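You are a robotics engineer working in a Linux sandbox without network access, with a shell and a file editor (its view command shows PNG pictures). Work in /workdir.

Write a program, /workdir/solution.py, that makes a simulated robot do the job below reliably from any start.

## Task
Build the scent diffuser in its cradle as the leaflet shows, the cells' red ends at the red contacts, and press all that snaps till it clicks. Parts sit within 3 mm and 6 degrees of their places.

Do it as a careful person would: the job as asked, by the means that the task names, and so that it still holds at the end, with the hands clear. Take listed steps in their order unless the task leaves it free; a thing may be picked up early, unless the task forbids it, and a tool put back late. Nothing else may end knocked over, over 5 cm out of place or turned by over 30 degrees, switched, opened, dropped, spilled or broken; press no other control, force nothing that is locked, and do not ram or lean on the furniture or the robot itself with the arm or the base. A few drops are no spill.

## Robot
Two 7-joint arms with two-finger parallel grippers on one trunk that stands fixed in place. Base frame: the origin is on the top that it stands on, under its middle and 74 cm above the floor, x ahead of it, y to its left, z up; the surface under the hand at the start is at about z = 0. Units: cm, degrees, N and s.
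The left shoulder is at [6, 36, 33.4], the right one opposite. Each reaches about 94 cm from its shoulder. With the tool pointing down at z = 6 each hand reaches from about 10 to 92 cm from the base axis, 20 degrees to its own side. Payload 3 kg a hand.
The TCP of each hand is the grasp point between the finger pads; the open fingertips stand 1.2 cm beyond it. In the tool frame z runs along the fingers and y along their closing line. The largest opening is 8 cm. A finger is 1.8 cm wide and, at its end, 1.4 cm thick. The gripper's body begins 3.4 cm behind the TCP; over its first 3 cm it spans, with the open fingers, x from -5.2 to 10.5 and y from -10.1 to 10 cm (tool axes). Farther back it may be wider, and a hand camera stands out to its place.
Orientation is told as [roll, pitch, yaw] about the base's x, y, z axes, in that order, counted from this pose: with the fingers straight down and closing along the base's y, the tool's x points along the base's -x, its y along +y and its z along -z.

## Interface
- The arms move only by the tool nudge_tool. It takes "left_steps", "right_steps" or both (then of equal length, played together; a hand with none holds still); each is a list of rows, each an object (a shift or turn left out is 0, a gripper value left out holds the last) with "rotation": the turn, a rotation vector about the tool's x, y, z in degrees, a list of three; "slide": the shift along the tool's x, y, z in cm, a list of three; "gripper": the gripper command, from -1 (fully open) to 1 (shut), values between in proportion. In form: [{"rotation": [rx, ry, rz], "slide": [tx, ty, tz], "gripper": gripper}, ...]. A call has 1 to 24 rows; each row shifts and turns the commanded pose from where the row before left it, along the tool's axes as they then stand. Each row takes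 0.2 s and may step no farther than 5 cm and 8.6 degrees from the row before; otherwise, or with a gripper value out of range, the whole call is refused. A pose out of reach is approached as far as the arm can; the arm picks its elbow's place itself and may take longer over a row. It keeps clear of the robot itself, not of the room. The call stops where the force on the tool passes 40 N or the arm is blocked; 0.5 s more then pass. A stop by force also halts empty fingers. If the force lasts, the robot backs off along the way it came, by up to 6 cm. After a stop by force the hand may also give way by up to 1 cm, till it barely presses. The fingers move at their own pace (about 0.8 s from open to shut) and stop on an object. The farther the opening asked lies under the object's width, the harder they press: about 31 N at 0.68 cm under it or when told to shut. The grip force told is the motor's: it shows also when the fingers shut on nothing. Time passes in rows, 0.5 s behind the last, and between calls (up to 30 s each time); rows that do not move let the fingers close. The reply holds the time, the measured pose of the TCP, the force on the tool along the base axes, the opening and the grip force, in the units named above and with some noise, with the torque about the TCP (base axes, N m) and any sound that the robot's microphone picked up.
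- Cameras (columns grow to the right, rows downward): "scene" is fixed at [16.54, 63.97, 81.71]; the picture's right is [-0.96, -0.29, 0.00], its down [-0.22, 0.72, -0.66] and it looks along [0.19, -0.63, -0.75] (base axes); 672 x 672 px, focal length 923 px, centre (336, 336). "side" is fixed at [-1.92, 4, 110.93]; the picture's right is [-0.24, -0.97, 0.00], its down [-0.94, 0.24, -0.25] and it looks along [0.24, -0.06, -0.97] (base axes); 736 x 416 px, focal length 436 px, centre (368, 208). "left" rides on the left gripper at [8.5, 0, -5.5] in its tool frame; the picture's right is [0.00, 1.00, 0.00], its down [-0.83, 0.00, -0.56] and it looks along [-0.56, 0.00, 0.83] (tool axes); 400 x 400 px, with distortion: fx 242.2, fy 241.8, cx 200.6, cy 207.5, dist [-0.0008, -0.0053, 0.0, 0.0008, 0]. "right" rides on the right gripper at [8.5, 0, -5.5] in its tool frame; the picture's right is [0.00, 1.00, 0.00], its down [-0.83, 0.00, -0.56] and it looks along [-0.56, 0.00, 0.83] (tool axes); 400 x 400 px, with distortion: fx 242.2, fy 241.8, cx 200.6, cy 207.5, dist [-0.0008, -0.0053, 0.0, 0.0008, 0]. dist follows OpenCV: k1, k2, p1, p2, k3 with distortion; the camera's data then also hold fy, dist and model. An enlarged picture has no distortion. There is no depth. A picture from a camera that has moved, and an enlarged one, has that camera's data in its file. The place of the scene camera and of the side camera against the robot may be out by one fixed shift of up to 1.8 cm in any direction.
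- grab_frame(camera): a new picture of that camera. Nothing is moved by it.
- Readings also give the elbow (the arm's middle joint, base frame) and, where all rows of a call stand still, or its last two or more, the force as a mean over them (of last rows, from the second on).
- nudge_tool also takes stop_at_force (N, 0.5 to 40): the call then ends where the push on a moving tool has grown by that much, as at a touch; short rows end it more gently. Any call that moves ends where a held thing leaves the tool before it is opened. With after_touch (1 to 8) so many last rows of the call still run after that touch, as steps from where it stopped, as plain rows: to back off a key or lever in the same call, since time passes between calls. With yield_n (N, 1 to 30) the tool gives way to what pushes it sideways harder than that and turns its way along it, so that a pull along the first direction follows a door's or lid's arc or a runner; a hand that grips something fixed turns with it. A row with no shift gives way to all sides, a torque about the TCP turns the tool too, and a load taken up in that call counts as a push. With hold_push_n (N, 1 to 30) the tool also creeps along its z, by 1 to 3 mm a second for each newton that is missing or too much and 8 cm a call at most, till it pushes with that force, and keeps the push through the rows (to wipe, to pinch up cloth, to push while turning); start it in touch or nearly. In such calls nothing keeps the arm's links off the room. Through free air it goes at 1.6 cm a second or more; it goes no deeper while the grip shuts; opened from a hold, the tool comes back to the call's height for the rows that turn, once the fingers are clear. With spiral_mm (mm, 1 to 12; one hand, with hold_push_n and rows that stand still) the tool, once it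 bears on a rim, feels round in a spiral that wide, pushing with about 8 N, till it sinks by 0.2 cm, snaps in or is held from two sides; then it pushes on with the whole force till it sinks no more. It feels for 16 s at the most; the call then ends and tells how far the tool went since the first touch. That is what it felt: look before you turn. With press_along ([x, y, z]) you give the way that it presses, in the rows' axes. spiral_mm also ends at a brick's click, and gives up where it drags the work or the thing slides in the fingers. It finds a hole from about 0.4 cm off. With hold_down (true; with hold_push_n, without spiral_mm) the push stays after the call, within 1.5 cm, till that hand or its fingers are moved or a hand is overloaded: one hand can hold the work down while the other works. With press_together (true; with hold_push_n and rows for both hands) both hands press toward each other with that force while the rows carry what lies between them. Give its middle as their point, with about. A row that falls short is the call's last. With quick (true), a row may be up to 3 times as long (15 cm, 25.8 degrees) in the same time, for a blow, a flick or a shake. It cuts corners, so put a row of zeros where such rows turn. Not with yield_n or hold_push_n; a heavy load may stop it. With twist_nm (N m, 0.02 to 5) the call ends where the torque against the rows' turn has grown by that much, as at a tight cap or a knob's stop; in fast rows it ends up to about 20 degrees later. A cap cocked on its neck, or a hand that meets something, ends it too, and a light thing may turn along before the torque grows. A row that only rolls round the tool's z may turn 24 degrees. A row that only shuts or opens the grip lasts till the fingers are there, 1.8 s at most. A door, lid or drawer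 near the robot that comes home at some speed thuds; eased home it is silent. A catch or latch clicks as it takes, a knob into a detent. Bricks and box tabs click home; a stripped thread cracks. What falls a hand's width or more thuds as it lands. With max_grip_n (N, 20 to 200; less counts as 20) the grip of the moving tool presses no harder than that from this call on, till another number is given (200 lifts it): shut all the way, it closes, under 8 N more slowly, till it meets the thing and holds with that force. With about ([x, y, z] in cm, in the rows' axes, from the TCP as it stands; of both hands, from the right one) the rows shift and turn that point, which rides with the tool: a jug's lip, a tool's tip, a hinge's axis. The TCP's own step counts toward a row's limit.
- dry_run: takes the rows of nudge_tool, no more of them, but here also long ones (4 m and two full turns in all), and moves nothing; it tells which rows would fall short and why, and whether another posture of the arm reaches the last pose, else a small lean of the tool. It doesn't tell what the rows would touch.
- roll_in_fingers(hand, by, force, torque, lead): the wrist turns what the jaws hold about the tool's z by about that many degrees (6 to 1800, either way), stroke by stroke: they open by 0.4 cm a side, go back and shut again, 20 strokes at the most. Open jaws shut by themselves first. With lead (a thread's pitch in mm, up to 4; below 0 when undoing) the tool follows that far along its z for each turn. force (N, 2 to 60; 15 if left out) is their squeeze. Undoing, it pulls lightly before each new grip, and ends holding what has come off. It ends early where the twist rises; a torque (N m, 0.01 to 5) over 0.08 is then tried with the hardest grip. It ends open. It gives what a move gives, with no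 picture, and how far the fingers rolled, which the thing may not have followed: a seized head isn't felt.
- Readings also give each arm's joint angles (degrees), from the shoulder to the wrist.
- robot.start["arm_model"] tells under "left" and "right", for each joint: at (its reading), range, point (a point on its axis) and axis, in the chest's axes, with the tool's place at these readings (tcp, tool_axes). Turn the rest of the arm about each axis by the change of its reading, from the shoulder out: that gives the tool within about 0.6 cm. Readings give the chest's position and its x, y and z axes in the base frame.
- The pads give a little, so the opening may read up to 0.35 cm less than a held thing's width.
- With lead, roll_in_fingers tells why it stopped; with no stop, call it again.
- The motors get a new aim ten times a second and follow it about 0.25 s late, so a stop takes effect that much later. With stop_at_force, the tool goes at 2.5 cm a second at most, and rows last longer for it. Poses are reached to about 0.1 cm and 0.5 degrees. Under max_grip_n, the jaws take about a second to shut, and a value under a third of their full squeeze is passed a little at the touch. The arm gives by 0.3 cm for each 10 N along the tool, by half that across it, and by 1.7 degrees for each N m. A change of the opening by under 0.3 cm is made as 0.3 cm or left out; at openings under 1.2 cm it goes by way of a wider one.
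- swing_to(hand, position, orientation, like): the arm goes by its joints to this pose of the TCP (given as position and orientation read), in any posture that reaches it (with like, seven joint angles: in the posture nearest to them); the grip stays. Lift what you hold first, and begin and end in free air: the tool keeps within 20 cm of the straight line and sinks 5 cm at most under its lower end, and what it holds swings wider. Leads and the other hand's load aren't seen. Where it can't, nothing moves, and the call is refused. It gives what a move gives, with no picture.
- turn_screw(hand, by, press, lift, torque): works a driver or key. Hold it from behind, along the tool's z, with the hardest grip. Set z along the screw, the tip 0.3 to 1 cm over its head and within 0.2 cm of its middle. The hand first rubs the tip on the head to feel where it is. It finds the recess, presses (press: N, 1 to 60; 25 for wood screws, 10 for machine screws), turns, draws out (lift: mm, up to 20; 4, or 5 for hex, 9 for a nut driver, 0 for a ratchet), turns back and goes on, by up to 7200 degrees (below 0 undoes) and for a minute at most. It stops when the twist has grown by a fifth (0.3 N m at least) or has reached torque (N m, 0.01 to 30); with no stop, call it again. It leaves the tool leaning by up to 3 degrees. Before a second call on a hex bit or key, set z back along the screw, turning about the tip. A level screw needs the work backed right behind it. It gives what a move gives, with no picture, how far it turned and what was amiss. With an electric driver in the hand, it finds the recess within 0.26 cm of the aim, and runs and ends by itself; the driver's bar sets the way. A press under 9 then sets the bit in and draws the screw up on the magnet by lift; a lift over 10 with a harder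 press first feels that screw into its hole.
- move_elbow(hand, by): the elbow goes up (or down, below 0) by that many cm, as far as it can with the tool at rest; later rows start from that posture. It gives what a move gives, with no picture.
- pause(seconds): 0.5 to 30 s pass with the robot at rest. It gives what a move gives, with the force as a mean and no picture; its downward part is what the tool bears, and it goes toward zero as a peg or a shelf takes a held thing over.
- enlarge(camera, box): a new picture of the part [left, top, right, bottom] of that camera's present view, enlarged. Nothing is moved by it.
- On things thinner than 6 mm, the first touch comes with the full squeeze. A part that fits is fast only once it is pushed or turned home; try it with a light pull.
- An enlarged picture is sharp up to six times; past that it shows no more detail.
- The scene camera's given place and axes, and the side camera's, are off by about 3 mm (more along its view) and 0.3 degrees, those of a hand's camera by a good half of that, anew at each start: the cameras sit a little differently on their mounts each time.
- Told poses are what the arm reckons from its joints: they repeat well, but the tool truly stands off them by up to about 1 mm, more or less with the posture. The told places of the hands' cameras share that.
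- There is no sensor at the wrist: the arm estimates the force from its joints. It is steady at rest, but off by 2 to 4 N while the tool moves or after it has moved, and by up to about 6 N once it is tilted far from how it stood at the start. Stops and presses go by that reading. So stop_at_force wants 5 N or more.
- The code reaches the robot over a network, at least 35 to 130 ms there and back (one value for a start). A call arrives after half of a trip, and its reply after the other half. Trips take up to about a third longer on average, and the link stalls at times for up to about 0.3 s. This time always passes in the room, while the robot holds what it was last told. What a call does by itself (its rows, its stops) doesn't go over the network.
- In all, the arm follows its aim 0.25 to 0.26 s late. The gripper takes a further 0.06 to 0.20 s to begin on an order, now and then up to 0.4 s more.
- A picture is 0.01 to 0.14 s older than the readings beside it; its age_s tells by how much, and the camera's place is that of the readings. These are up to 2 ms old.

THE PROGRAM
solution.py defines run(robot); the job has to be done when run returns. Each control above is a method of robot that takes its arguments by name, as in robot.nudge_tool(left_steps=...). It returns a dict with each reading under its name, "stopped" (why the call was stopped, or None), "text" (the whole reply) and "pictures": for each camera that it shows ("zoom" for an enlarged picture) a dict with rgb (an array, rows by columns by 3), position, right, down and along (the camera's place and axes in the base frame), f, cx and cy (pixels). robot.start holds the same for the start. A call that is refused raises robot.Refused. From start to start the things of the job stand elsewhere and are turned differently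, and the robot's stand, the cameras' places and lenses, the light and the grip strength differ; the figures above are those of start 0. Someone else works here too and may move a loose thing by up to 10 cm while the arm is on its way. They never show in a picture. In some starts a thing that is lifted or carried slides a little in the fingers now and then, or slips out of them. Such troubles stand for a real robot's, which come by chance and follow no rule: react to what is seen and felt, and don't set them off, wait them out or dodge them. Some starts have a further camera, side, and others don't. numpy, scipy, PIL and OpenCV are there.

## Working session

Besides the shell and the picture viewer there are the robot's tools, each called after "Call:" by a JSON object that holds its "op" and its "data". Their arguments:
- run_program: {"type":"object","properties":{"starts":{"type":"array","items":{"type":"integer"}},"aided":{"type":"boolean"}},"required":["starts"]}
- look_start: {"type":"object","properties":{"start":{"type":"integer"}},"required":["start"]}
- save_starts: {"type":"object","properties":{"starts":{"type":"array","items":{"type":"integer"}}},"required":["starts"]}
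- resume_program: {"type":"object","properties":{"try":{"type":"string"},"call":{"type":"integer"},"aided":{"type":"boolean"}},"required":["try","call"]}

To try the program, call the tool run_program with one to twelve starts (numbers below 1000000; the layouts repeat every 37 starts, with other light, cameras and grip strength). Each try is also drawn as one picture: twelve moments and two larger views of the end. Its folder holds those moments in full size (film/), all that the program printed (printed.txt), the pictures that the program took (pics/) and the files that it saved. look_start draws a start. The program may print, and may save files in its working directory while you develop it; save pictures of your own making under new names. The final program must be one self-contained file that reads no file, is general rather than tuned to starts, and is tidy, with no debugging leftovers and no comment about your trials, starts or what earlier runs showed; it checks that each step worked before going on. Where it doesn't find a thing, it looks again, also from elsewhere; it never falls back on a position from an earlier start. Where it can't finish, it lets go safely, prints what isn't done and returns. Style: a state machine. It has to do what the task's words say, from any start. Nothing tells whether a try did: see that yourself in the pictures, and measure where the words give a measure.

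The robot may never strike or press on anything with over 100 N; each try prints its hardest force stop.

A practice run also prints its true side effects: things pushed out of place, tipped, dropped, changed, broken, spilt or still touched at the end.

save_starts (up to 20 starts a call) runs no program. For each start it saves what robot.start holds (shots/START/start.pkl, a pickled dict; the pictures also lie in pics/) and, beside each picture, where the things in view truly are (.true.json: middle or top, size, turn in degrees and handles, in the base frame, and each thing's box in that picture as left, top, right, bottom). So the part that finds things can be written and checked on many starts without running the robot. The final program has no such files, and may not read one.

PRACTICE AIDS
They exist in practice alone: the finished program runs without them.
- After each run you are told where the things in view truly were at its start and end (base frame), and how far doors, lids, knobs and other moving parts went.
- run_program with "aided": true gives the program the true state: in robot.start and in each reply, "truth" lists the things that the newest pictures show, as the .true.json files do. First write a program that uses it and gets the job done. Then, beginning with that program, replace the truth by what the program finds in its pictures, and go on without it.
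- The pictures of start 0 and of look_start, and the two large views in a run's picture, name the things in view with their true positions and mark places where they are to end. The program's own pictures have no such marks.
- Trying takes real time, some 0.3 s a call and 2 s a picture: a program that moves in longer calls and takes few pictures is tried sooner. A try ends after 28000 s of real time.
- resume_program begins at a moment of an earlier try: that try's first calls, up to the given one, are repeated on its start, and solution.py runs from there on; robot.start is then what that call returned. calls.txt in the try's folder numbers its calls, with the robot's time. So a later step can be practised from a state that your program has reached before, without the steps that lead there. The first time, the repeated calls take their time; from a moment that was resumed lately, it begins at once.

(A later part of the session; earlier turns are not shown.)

Call:
{"op": "run_program", "data": {"starts": [65,116,101,105,100,74,75,77,78], "aided": true}}

```text
start 65: the program ran to its end; ended at 110 s after 220 calls; force stops 0; side effects: none; picture: runs/033_start65/film.png
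truly, at the start (base frame, cm): diffuser chassis middle [33.1, 49.2, 1.6], turned 37.0 degrees; small fan middle [16.8, 2.4, 0.5], turned 179.0 degrees; circuit board middle [39.6, 33.6, 1.4], turned -103.0 degrees; filter pad middle [13.2, -25.2, 0.5], turned -117.0 degrees; scented tube bundle middle [27.5, -25.1, 3.4], turned 118.0 degrees; fan retainer middle [60.2, 35.0, 0.5], turned 139.0 degrees; fan retainer middle [38.8, 17.5, 0.5], turned 81.0 degrees; battery cell middle [40.2, 11.9, 0.7], turned -169.0 degrees; battery cell middle [35.6, 26.9, 0.7], turned 147.0 degrees; diffuser cover middle [17.2, -10.0, 1.7], turned 147.0 degrees; battery hatch middle [19.4, 32.8, 0.8], turned -39.0 degrees; speed knob middle [36.8, -7.7, 0.8], turned 176.0 degrees; green key cap middle [34.4, 18.7, 0.6], turned 168.0 degrees; red key cap middle [33.2, 13.9, 0.6], turned 121.0 degrees; turret cup middle [32.7, -1.7, 1.7], turned -94.0 degrees; clear sleeve middle [49.5, -26.6, 2.8], turned -155.0 degrees
truly, at the end (base frame, cm): diffuser chassis middle [33.1, 49.2, 1.6], turned 37.0 degrees; small fan middle [16.8, 2.4, 0.5], turned 179.0 degrees; circuit board middle [39.6, 33.6, 1.4], turned -103.0 degrees; fan retainer middle [60.2, 35.0, 0.5], turned 139.0 degrees; fan retainer middle [38.8, 17.5, 0.5], turned 81.0 degrees; battery cell middle [40.2, 11.9, 0.7], turned -169.0 degrees; battery cell middle [35.6, 26.9, 0.7], turned 147.0 degrees; diffuser cover middle [17.2, -10.0, 1.7], turned 147.0 degrees; battery hatch middle [19.4, 32.8, 0.8], turned -39.0 degrees; speed knob middle [36.8, -7.7, 0.8], turned 176.0 degrees; green key cap middle [34.4, 18.7, 0.6], turned 168.0 degrees; red key cap middle [33.2, 13.9, 0.6], turned 121.0 degrees; turret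 cup middle [32.7, -1.7, 1.7], turned -94.0 degrees; clear sleeve middle [49.5, -26.6, 2.8], turned -155.0 degrees; vent cap middle [36.5, -13.9, 1.0], turned -112.0 degrees; leaflet middle [61.0, 10.0, 13.3], turned -89.0 degrees

start 116: the program ran to its end; ended at 1512 s after 1624 calls; force stops 0; side effects: none; picture: runs/033_start116/film.png
truly, at the start (base frame, cm): diffuser chassis middle [29.9, -11.2, 1.6], turned -90.0 degrees; small fan middle [39.1, 4.3, 0.5], turned 174.0 degrees; circuit board middle [39.9, -10.7, 1.4], turned -95.0 degrees; filter pad middle [28.7, -55.0, 0.5], turned 47.0 degrees; scented tube bundle middle [39.7, -69.8, 3.4], turned 110.0 degrees; fan retainer middle [57.3, -7.9, 0.5], turned -89.0 degrees; fan retainer middle [37.2, -25.4, 0.5], turned 41.0 degrees; battery cell middle [44.0, -18.3, 0.7], turned 65.0 degrees; battery cell middle [43.9, -36.2, 0.7], turned -100.0 degrees; diffuser cover middle [22.9, -68.6, 1.7], turned -166.0 degrees; battery hatch middle [12.4, -19.8, 0.8], turned 135.0 degrees; speed knob middle [36.6, -16.8, 0.8], turned -24.0 degrees; green key cap middle [37.0, -43.2, 0.6], turned 32.0 degrees; red key cap middle [44.6, -41.4, 0.6], turned -82.0 degrees; turret cup middle [15.8, -53.8, 1.7], turned 76.0 degrees; clear sleeve middle [42.7, -58.0, 2.8], turned -90.0 degrees
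truly, at the end (base frame, cm): diffuser chassis middle [29.6, -36.0, 2.2], turned -90.0 degrees; small fan middle [29.6, -41.4, 2.6], turned 90.0 degrees; circuit board middle [29.6, -36.0, 4.0], turned -89.0 degrees; filter pad middle [29.6, -41.5, 4.9], turned 82.0 degrees; scented tube bundle middle [29.6, -41.5, 8.9], turned 126.0 degrees; fan retainer middle [31.2, -43.1, 3.6], turned 151.0 degrees; fan retainer middle [28.0, -39.9, 3.6], turned 12.0 degrees; battery cell middle [28.5, -30.4, 2.9], turned -90.0 degrees; battery cell middle [30.7, -30.4, 2.9], turned -90.0 degrees; diffuser cover middle [29.6, -36.0, 3.2], turned -90.0 degrees; battery hatch middle [29.6, -30.4, 4.8], turned 90.0 degrees; speed knob middle [30.4, -36.0, 5.3], turned 126.0 degrees; green key cap middle [28.2, -34.9, 5.1], turned -28.0 degrees; red key cap middle [28.3, -37.1, 5.1], turned -111.0 degrees; turret cup middle [29.6, -41.5, 6.1], turned 126.0 degrees; clear sleeve middle [29.6, -41.5, 9.7], turned -177.0 degrees
The diffuser is built.

start 101: the program ran to its end; ended at 1785 s after 2014 calls; force stops 0; side effects: none; picture: runs/033_start101/film.png
truly, at the start (base frame, cm): diffuser chassis middle [41.6, 40.5, 1.6], turned -155.0 degrees; small fan middle [13.4, 0.5, 0.5], turned -152.0 degrees; circuit board middle [34.1, 13.2, 1.4], turned -13.0 degrees; filter pad middle [34.1, 1.3, 0.5], turned -65.0 degrees; scented tube bundle middle [37.1, -25.9, 3.4], turned 123.0 degrees; battery cell middle [27.5, 16.8, 0.7], turned -133.0 degrees; battery cell middle [56.1, 24.0, 0.7], turned 97.0 degrees; diffuser cover middle [21.9, -27.7, 1.7], turned 163.0 degrees; battery hatch middle [35.3, 28.4, 0.8], turned 113.0 degrees; speed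 knob middle [15.7, 9.9, 0.8], turned 40.0 degrees; green key cap middle [31.2, 6.8, 0.6], turned 5.0 degrees; turret cup middle [42.3, -33.7, 1.7], turned -93.0 degrees; clear sleeve middle [42.2, 0.7, 2.8], turned 75.0 degrees; vent cap middle [33.9, -42.3, 1.0], turned -26.0 degrees; stock box middle [68.5, 38.2, 10.5], turned -87.0 degrees; stock box middle [68.5, 45.7, 10.5], turned -89.0 degrees
truly, at the end (base frame, cm): diffuser chassis middle [24.5, -1.0, 2.2], turned -90.0 degrees; small fan middle [24.5, -6.5, 2.6], turned -90.0 degrees; circuit board middle [24.5, -0.9, 4.0], turned -90.0 degrees; filter pad middle [24.6, -6.5, 4.9], turned -66.0 degrees; scented tube bundle middle [24.5, -6.6, 8.9], turned 55.0 degrees; battery cell middle [25.6, 4.6, 2.9], turned -90.0 degrees; battery cell middle [23.4, 4.6, 2.9], turned -90.0 degrees; diffuser cover middle [24.5, -1.0, 3.2], turned -90.0 degrees; battery hatch middle [24.5, 4.6, 4.8], turned 90.0 degrees; speed knob middle [25.3, -0.9, 5.3], turned 40.0 degrees; green key cap middle [23.2, 0.2, 5.1], turned 110.0 degrees; turret cup middle [24.6, -6.5, 6.1], turned -89.0 degrees; clear sleeve middle [24.6, -6.5, 9.7], turned -68.0 degrees; vent cap middle [33.8, -42.4, 1.0], turned -27.0 degrees; wedge cap middle [28.4, 68.2, 1.0], turned -70.0 degrees; wedge cap middle [28.5, 61.6, 1.0], turned -125.0 degrees
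Not done: vent cap

start 105: the program ran to its end; ended at 1258 s after 1374 calls; force stops 1, the hardest at 56 N; side effects: none; picture: runs/033_start105/film.png
truly, at the start (base frame, cm): diffuser chassis middle [27.7, 34.0, 1.6], turned -74.0 degrees; small fan middle [21.9, 13.8, 0.5], turned 125.0 degrees; circuit board middle [39.5, 47.9, 1.4], turned -51.0 degrees; filter pad middle [38.4, 15.9, 0.5], turned 110.0 degrees; scented tube bundle middle [28.7, -28.3, 3.4], turned 55.0 degrees; fan retainer middle [36.7, 20.8, 0.5], turned -20.0 degrees; fan retainer middle [43.9, 30.2, 0.5], turned 44.0 degrees; battery cell middle [38.2, 27.3, 0.7], turned -48.0 degrees; battery cell middle [45.7, 40.2, 0.7], turned -93.0 degrees; diffuser cover middle [11.0, -15.9, 1.7], turned -57.0 degrees; battery hatch middle [58.4, 37.5, 0.8], turned -113.0 degrees; speed knob middle [45.6, 34.1, 0.8], turned -95.0 degrees; green key cap middle [41.9, 2.3, 0.6], turned -162.0 degrees; red key cap middle [43.7, 10.3, 0.6], turned -34.0 degrees; turret cup middle [50.0, -20.5, 1.7], turned 175.0 degrees; clear sleeve middle [40.6, -27.2, 2.8], turned -139.0 degrees
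truly, at the end (base frame, cm): diffuser chassis middle [29.5, 9.0, 2.2], turned -90.0 degrees; small fan middle [29.6, 3.5, 2.6], turned 0.0 degrees; circuit board middle [29.5, 9.0, 4.0], turned -90.0 degrees; filter pad middle [29.4, 3.5, 4.9], turned -132.0 degrees; scented tube bundle middle [29.4, 3.4, 8.9], turned 53.0 degrees; fan retainer middle [27.9, 5.1, 3.6], turned -16.0 degrees; battery cell middle [28.4, 14.6, 3.0], turned -89.0 degrees; battery cell middle [30.6, 14.6, 2.9], turned -89.0 degrees; diffuser cover middle [29.5, 9.0, 3.2], turned -90.0 degrees; battery hatch middle [29.6, 14.6, 4.8], turned 90.0 degrees; speed knob middle [30.3, 9.0, 5.3], turned -21.0 degrees; vent cap middle [29.5, 3.5, 13.5], turned -18.0 degrees; wedge cap middle [33.5, 71.6, 1.0], turned -125.0 degrees; wedge cap middle [33.3, 65.0, 1.0], turned -30.0 degrees
The diffuser is built.

start 100: the program ran to its end; ended at 1192 s after 1314 calls; force stops 2, the hardest at 58 N; side effects: df chassis is still touched; df cover is still touched; picture: runs/033_start100/film.png
truly, at the start (base frame, cm): diffuser chassis middle [17.7, -18.0, 1.6], turned -33.0 degrees; small fan middle [49.8, -48.3, 0.5], turned -134.0 degrees; circuit board middle [46.0, -7.4, 1.4], turned -144.0 degrees; filter pad middle [31.4, -54.1, 0.5], turned 22.0 degrees; scented tube bundle middle [50.2, -63.6, 3.4], turned 84.0 degrees; fan retainer middle [36.4, -16.7, 0.5], turned -152.0 degrees; fan retainer middle [42.8, -35.3, 0.5], turned -72.0 degrees; battery cell middle [33.9, -10.7, 0.7], turned 111.0 degrees; battery cell middle [55.8, -7.6, 0.7], turned 88.0 degrees; diffuser cover middle [16.8, -57.5, 1.7], turned -57.0 degrees; battery hatch middle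 [25.9, -4.8, 0.8], turned 126.0 degrees; speed knob middle [20.1, -28.8, 0.8], turned -53.0 degrees; green key cap middle [47.1, -68.5, 0.6], turned 132.0 degrees; red key cap middle [51.5, -54.5, 0.6], turned -130.0 degrees; turret cup middle [42.6, -75.9, 1.7], turned -20.0 degrees; clear sleeve middle [40.4, -29.6, 2.8], turned -83.0 degrees
truly, at the end (base frame, cm): diffuser chassis middle [30.1, -36.0, 3.1], turned -90.0 degrees; small fan middle [30.3, -41.5, 3.5], turned 90.0 degrees; circuit board middle [30.8, -36.0, 4.8], turned -90.0 degrees; filter pad middle [31.4, -54.1, 0.5], turned 22.0 degrees; scented tube bundle middle [50.2, -63.6, 3.4], turned 84.0 degrees; fan retainer middle [32.1, -43.1, 3.8], turned 116.0 degrees; battery cell middle [31.4, -30.4, 3.4], turned -90.0 degrees; battery cell middle [29.4, -30.4, 4.2], turned -90.0 degrees; diffuser cover middle [30.5, -36.0, 4.0], turned -90.0 degrees; battery hatch middle [31.0, -30.4, 5.5], turned 90.0 degrees; speed knob middle [21.2, -28.8, 0.8], turned -56.0 degrees; green key cap middle [30.0, -34.9, 6.3], turned 176.0 degrees; red key cap middle [30.0, -37.1, 6.3], turned 49.0 degrees; turret cup middle [42.6, -75.9, 1.7], turned -20.0 degrees; clear sleeve middle [40.4, -29.6, 2.8], turned -83.0 degrees; vent cap middle [49.2, -37.3, 1.0], turned 101.0 degrees
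Not done: speed knob, filter pad, turret cup, tube bundle, clear sleeve, vent cap

start 74: the program ran to its end; ended at 1118 s after 1282 calls; force stops 0; side effects: none; picture: runs/033_start74/film.png
truly, at the start (base frame, cm): diffuser chassis middle [15.5, 13.9, 1.6], turned 118.0 degrees; small fan middle [48.7, 0.5, 0.5], turned 138.0 degrees; circuit board middle [31.3, 12.1, 1.4], turned -80.0 degrees; filter pad middle [10.3, -16.5, 0.5], turned -90.0 degrees; scented tube bundle middle [47.0, -35.9, 3.4], turned 119.0 degrees; fan retainer middle [42.5, -5.5, 0.5], turned -101.0 degrees; fan retainer middle [53.1, 12.9, 0.5], turned -128.0 degrees; battery cell middle [43.0, 8.9, 0.7], turned 102.0 degrees; battery cell middle [42.7, 16.8, 0.7], turned 81.0 degrees; diffuser cover middle [30.3, -39.5, 1.7], turned 75.0 degrees; battery hatch middle [53.3, 27.6, 0.8], turned -177.0 degrees; speed knob middle [47.1, -11.5, 0.8], turned -176.0 degrees; green key cap middle [51.7, 18.9, 0.6], turned -67.0 degrees; red key cap middle [36.6, -0.7, 0.6], turned 150.0 degrees; turret cup middle [59.2, -31.3, 1.7], turned 145.0 degrees; clear sleeve middle [43.7, -20.0, 2.8], turned -44.0 degrees
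truly, at the end (base frame, cm): diffuser chassis middle [29.6, -5.9, 2.2], turned -90.0 degrees; small fan middle [29.6, -11.5, 2.6], turned 90.0 degrees; circuit board middle [29.5, -6.0, 4.0], turned -90.0 degrees; scented tube bundle middle [29.6, -11.3, 8.9], turned -89.0 degrees; fan retainer middle [28.0, -9.8, 3.6], turned -23.0 degrees; battery cell middle [28.4, -0.3, 2.9], turned -90.0 degrees; battery cell middle [30.7, -0.3, 2.9], turned -90.0 degrees; diffuser cover middle [29.6, -5.9, 3.2], turned -90.0 degrees; battery hatch middle [29.5, -0.3, 4.8], turned 90.0 degrees; speed knob middle [30.3, -6.0, 5.3], turned 153.0 degrees; green key cap middle [28.2, -4.9, 5.1], turned -83.0 degrees; red key cap middle [28.2, -7.1, 5.1], turned -137.0 degrees; turret cup middle [29.6, -11.4, 6.1], turned -162.0 degrees; clear sleeve middle [29.6, -11.4, 9.7], turned 121.0 degrees; vent cap middle [29.6, -11.4, 13.5], turned -90.0 degrees
The diffuser is built.

start 75: the program ran to its end; ended at 1280 s after 1433 calls; force stops 0; side effects: none; picture: runs/033_start75/film.png
truly, at the start (base frame, cm): diffuser chassis middle [18.2, -15.2, 1.6], turned 14.0 degrees; small fan middle [38.2, -41.3, 0.5], turned 14.0 degrees; circuit board middle [50.1, -23.3, 1.4], turned -69.0 degrees; filter pad middle [44.8, -69.8, 0.5], turned -24.0 degrees; scented tube bundle middle [29.8, -83.6, 3.4], turned 64.0 degrees; fan retainer middle [44.2, -46.9, 0.5], turned -12.0 degrees; fan retainer middle [32.3, -34.2, 0.5], turned 114.0 degrees; battery cell middle [33.6, -24.9, 0.7], turned -125.0 degrees; battery cell middle [45.6, -37.2, 0.7], turned -169.0 degrees; diffuser cover middle [12.0, -64.2, 1.7], turned -6.0 degrees; battery hatch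 middle [59.9, -14.6, 0.8], turned 32.0 degrees; speed knob middle [38.8, -52.4, 0.8], turned -37.0 degrees; green key cap middle [44.5, -13.4, 0.6], turned -141.0 degrees; red key cap middle [18.4, -47.8, 0.6], turned -83.0 degrees; turret cup middle [48.8, -52.7, 1.7], turned -91.0 degrees; clear sleeve middle [34.9, -68.1, 2.8], turned 90.0 degrees
truly, at the end (base frame, cm): diffuser chassis middle [29.6, -46.0, 2.2], turned -90.0 degrees; small fan middle [29.6, -51.5, 2.6], turned 0.0 degrees; circuit board middle [29.6, -46.0, 4.0], turned -90.0 degrees; filter pad middle [29.5, -51.5, 4.9], turned -64.0 degrees; scented tube bundle middle [29.6, -51.6, 8.9], turned 53.0 degrees; battery cell middle [30.7, -40.4, 2.9], turned -90.0 degrees; battery cell middle [28.5, -40.4, 2.9], turned -91.0 degrees; diffuser cover middle [29.6, -46.0, 3.2], turned -90.0 degrees; battery hatch middle [29.6, -40.4, 4.8], turned -90.0 degrees; speed knob middle [30.4, -46.0, 5.3], turned -7.0 degrees; green key cap middle [28.3, -44.9, 5.1], turned 99.0 degrees; red key cap middle [28.3, -47.1, 5.1], turned -96.0 degrees; turret cup middle [29.6, -51.5, 6.1], turned -163.0 degrees; clear sleeve middle [29.6, -51.5, 9.7], turned -161.0 degrees; vent cap middle [29.6, -51.5, 13.5], turned -19.0 degrees
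The diffuser is built.

start 77: the program ran to its end; ended at 1774 s after 2148 calls; force stops 0; side effects: none; picture: runs/033_start77/film.png
truly, at the start (base frame, cm): diffuser chassis middle [21.4, -19.1, 1.6], turned -148.0 degrees; small fan middle [37.8, -30.2, 0.5], turned -146.0 degrees; circuit board middle [46.2, -24.1, 1.4], turned 41.0 degrees; filter pad middle [43.7, -47.3, 0.5], turned 65.0 degrees; scented tube bundle middle [43.8, -81.0, 3.4], turned 80.0 degrees; fan retainer middle [38.2, -51.5, 0.5], turned -98.0 degrees; fan retainer middle [33.0, -11.2, 0.5], turned 11.0 degrees; battery cell middle [37.8, -39.2, 0.7], turned 111.0 degrees; battery cell middle [48.2, -37.3, 0.7], turned -42.0 degrees; diffuser cover middle [16.1, -67.8, 1.7], turned -114.0 degrees; battery hatch middle [16.6, -49.7, 0.8], turned -156.0 degrees; speed knob middle [52.2, -47.4, 0.8], turned -73.0 degrees; green key cap middle [28.7, -30.6, 0.6], turned -139.0 degrees; red key cap middle [51.9, -54.3, 0.6], turned -9.0 degrees; turret cup middle [57.8, -79.1, 1.7], turned -90.0 degrees; clear sleeve middle [21.8, -83.7, 2.8], turned 55.0 degrees
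truly, at the end (base frame, cm): diffuser chassis middle [29.6, -46.0, 2.2], turned -90.0 degrees; small fan middle [29.6, -51.5, 2.6], turned 180.0 degrees; circuit board middle [29.6, -46.0, 4.0], turned -90.0 degrees; filter pad middle [29.5, -51.6, 4.9], turned 49.0 degrees; scented tube bundle middle [34.2, -86.1, 1.9], turned -15.0 degrees; fan retainer middle [31.2, -53.1, 3.6], turned 102.0 degrees; battery cell middle [30.7, -40.4, 2.9], turned -90.0 degrees; battery cell middle [28.5, -40.4, 2.9], turned -90.0 degrees; diffuser cover middle [29.6, -46.0, 3.2], turned -90.0 degrees; battery hatch middle [29.5, -40.4, 4.8], turned -90.0 degrees; speed knob middle [30.4, -46.0, 5.3], turned 153.0 degrees; green key cap middle [28.3, -44.9, 5.1], turned 146.0 degrees; red key cap middle [28.3, -47.1, 5.1], turned 171.0 degrees; turret cup middle [29.6, -51.5, 6.1], turned 53.0 degrees; clear sleeve middle [21.8, -83.7, 2.8], turned 55.0 degrees; vent cap middle [44.5, -63.7, 1.0], turned 96.0 degrees
Not done: tube bundle, clear sleeve, vent cap

start 78: the program ran to its end; ended at 1395 s after 1455 calls; force stops 0; side effects: none; picture: runs/033_start78/film.png
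truly, at the start (base frame, cm): diffuser chassis middle [15.9, 14.3, 1.6], turned -31.0 degrees; small fan middle [49.5, -10.2, 0.5], turned -20.0 degrees; circuit board middle [42.5, 19.3, 1.4], turned 74.0 degrees; filter pad middle [49.5, -23.0, 0.5], turned 169.0 degrees; scented tube bundle middle [41.8, -28.9, 3.4], turned 116.0 degrees; fan retainer middle [21.1, -15.3, 0.5], turned 93.0 degrees; fan retainer middle [37.5, -4.3, 0.5], turned 22.0 degrees; battery cell middle [45.1, 4.2, 0.7], turned -123.0 degrees; battery cell middle [56.8, 13.7, 0.7], turned -82.0 degrees; diffuser cover middle [12.4, -13.7, 1.7], turned -81.0 degrees; battery hatch middle [57.1, 25.8, 0.8], turned -176.0 degrees; speed knob middle [31.4, 24.8, 0.8], turned -155.0 degrees; green key cap middle [35.6, 8.2, 0.6], turned -7.0 degrees; red key cap middle [45.4, -41.0, 0.6], turned 167.0 degrees; turret cup middle [32.6, -27.6, 1.7], turned 82.0 degrees; clear sleeve middle [39.8, -12.8, 2.8], turned -92.0 degrees
truly, at the end (base frame, cm): diffuser chassis middle [29.5, -6.0, 2.2], turned -90.0 degrees; small fan middle [29.5, -11.4, 2.6], turned 90.0 degrees; circuit board middle [29.6, -5.9, 4.0], turned -91.0 degrees; filter pad middle [29.5, -11.4, 4.9], turned -44.0 degrees; scented tube bundle middle [29.4, -11.4, 8.9], turned -18.0 degrees; battery cell middle [30.7, -0.4, 2.9], turned -91.0 degrees; battery cell middle [28.5, -0.4, 2.9], turned -91.0 degrees; diffuser cover middle [29.5, -6.0, 3.2], turned -90.0 degrees; battery hatch middle [29.6, -0.4, 4.8], turned 90.0 degrees; speed knob middle [30.4, -5.9, 5.3], turned 174.0 degrees; turret cup middle [29.5, -11.5, 6.1], turned 54.0 degrees; clear sleeve middle [29.5, -11.5, 9.7], turned -61.0 degrees; vent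 cap middle [29.5, -11.5, 13.5], turned 126.0 degrees
The diffuser is built.
```

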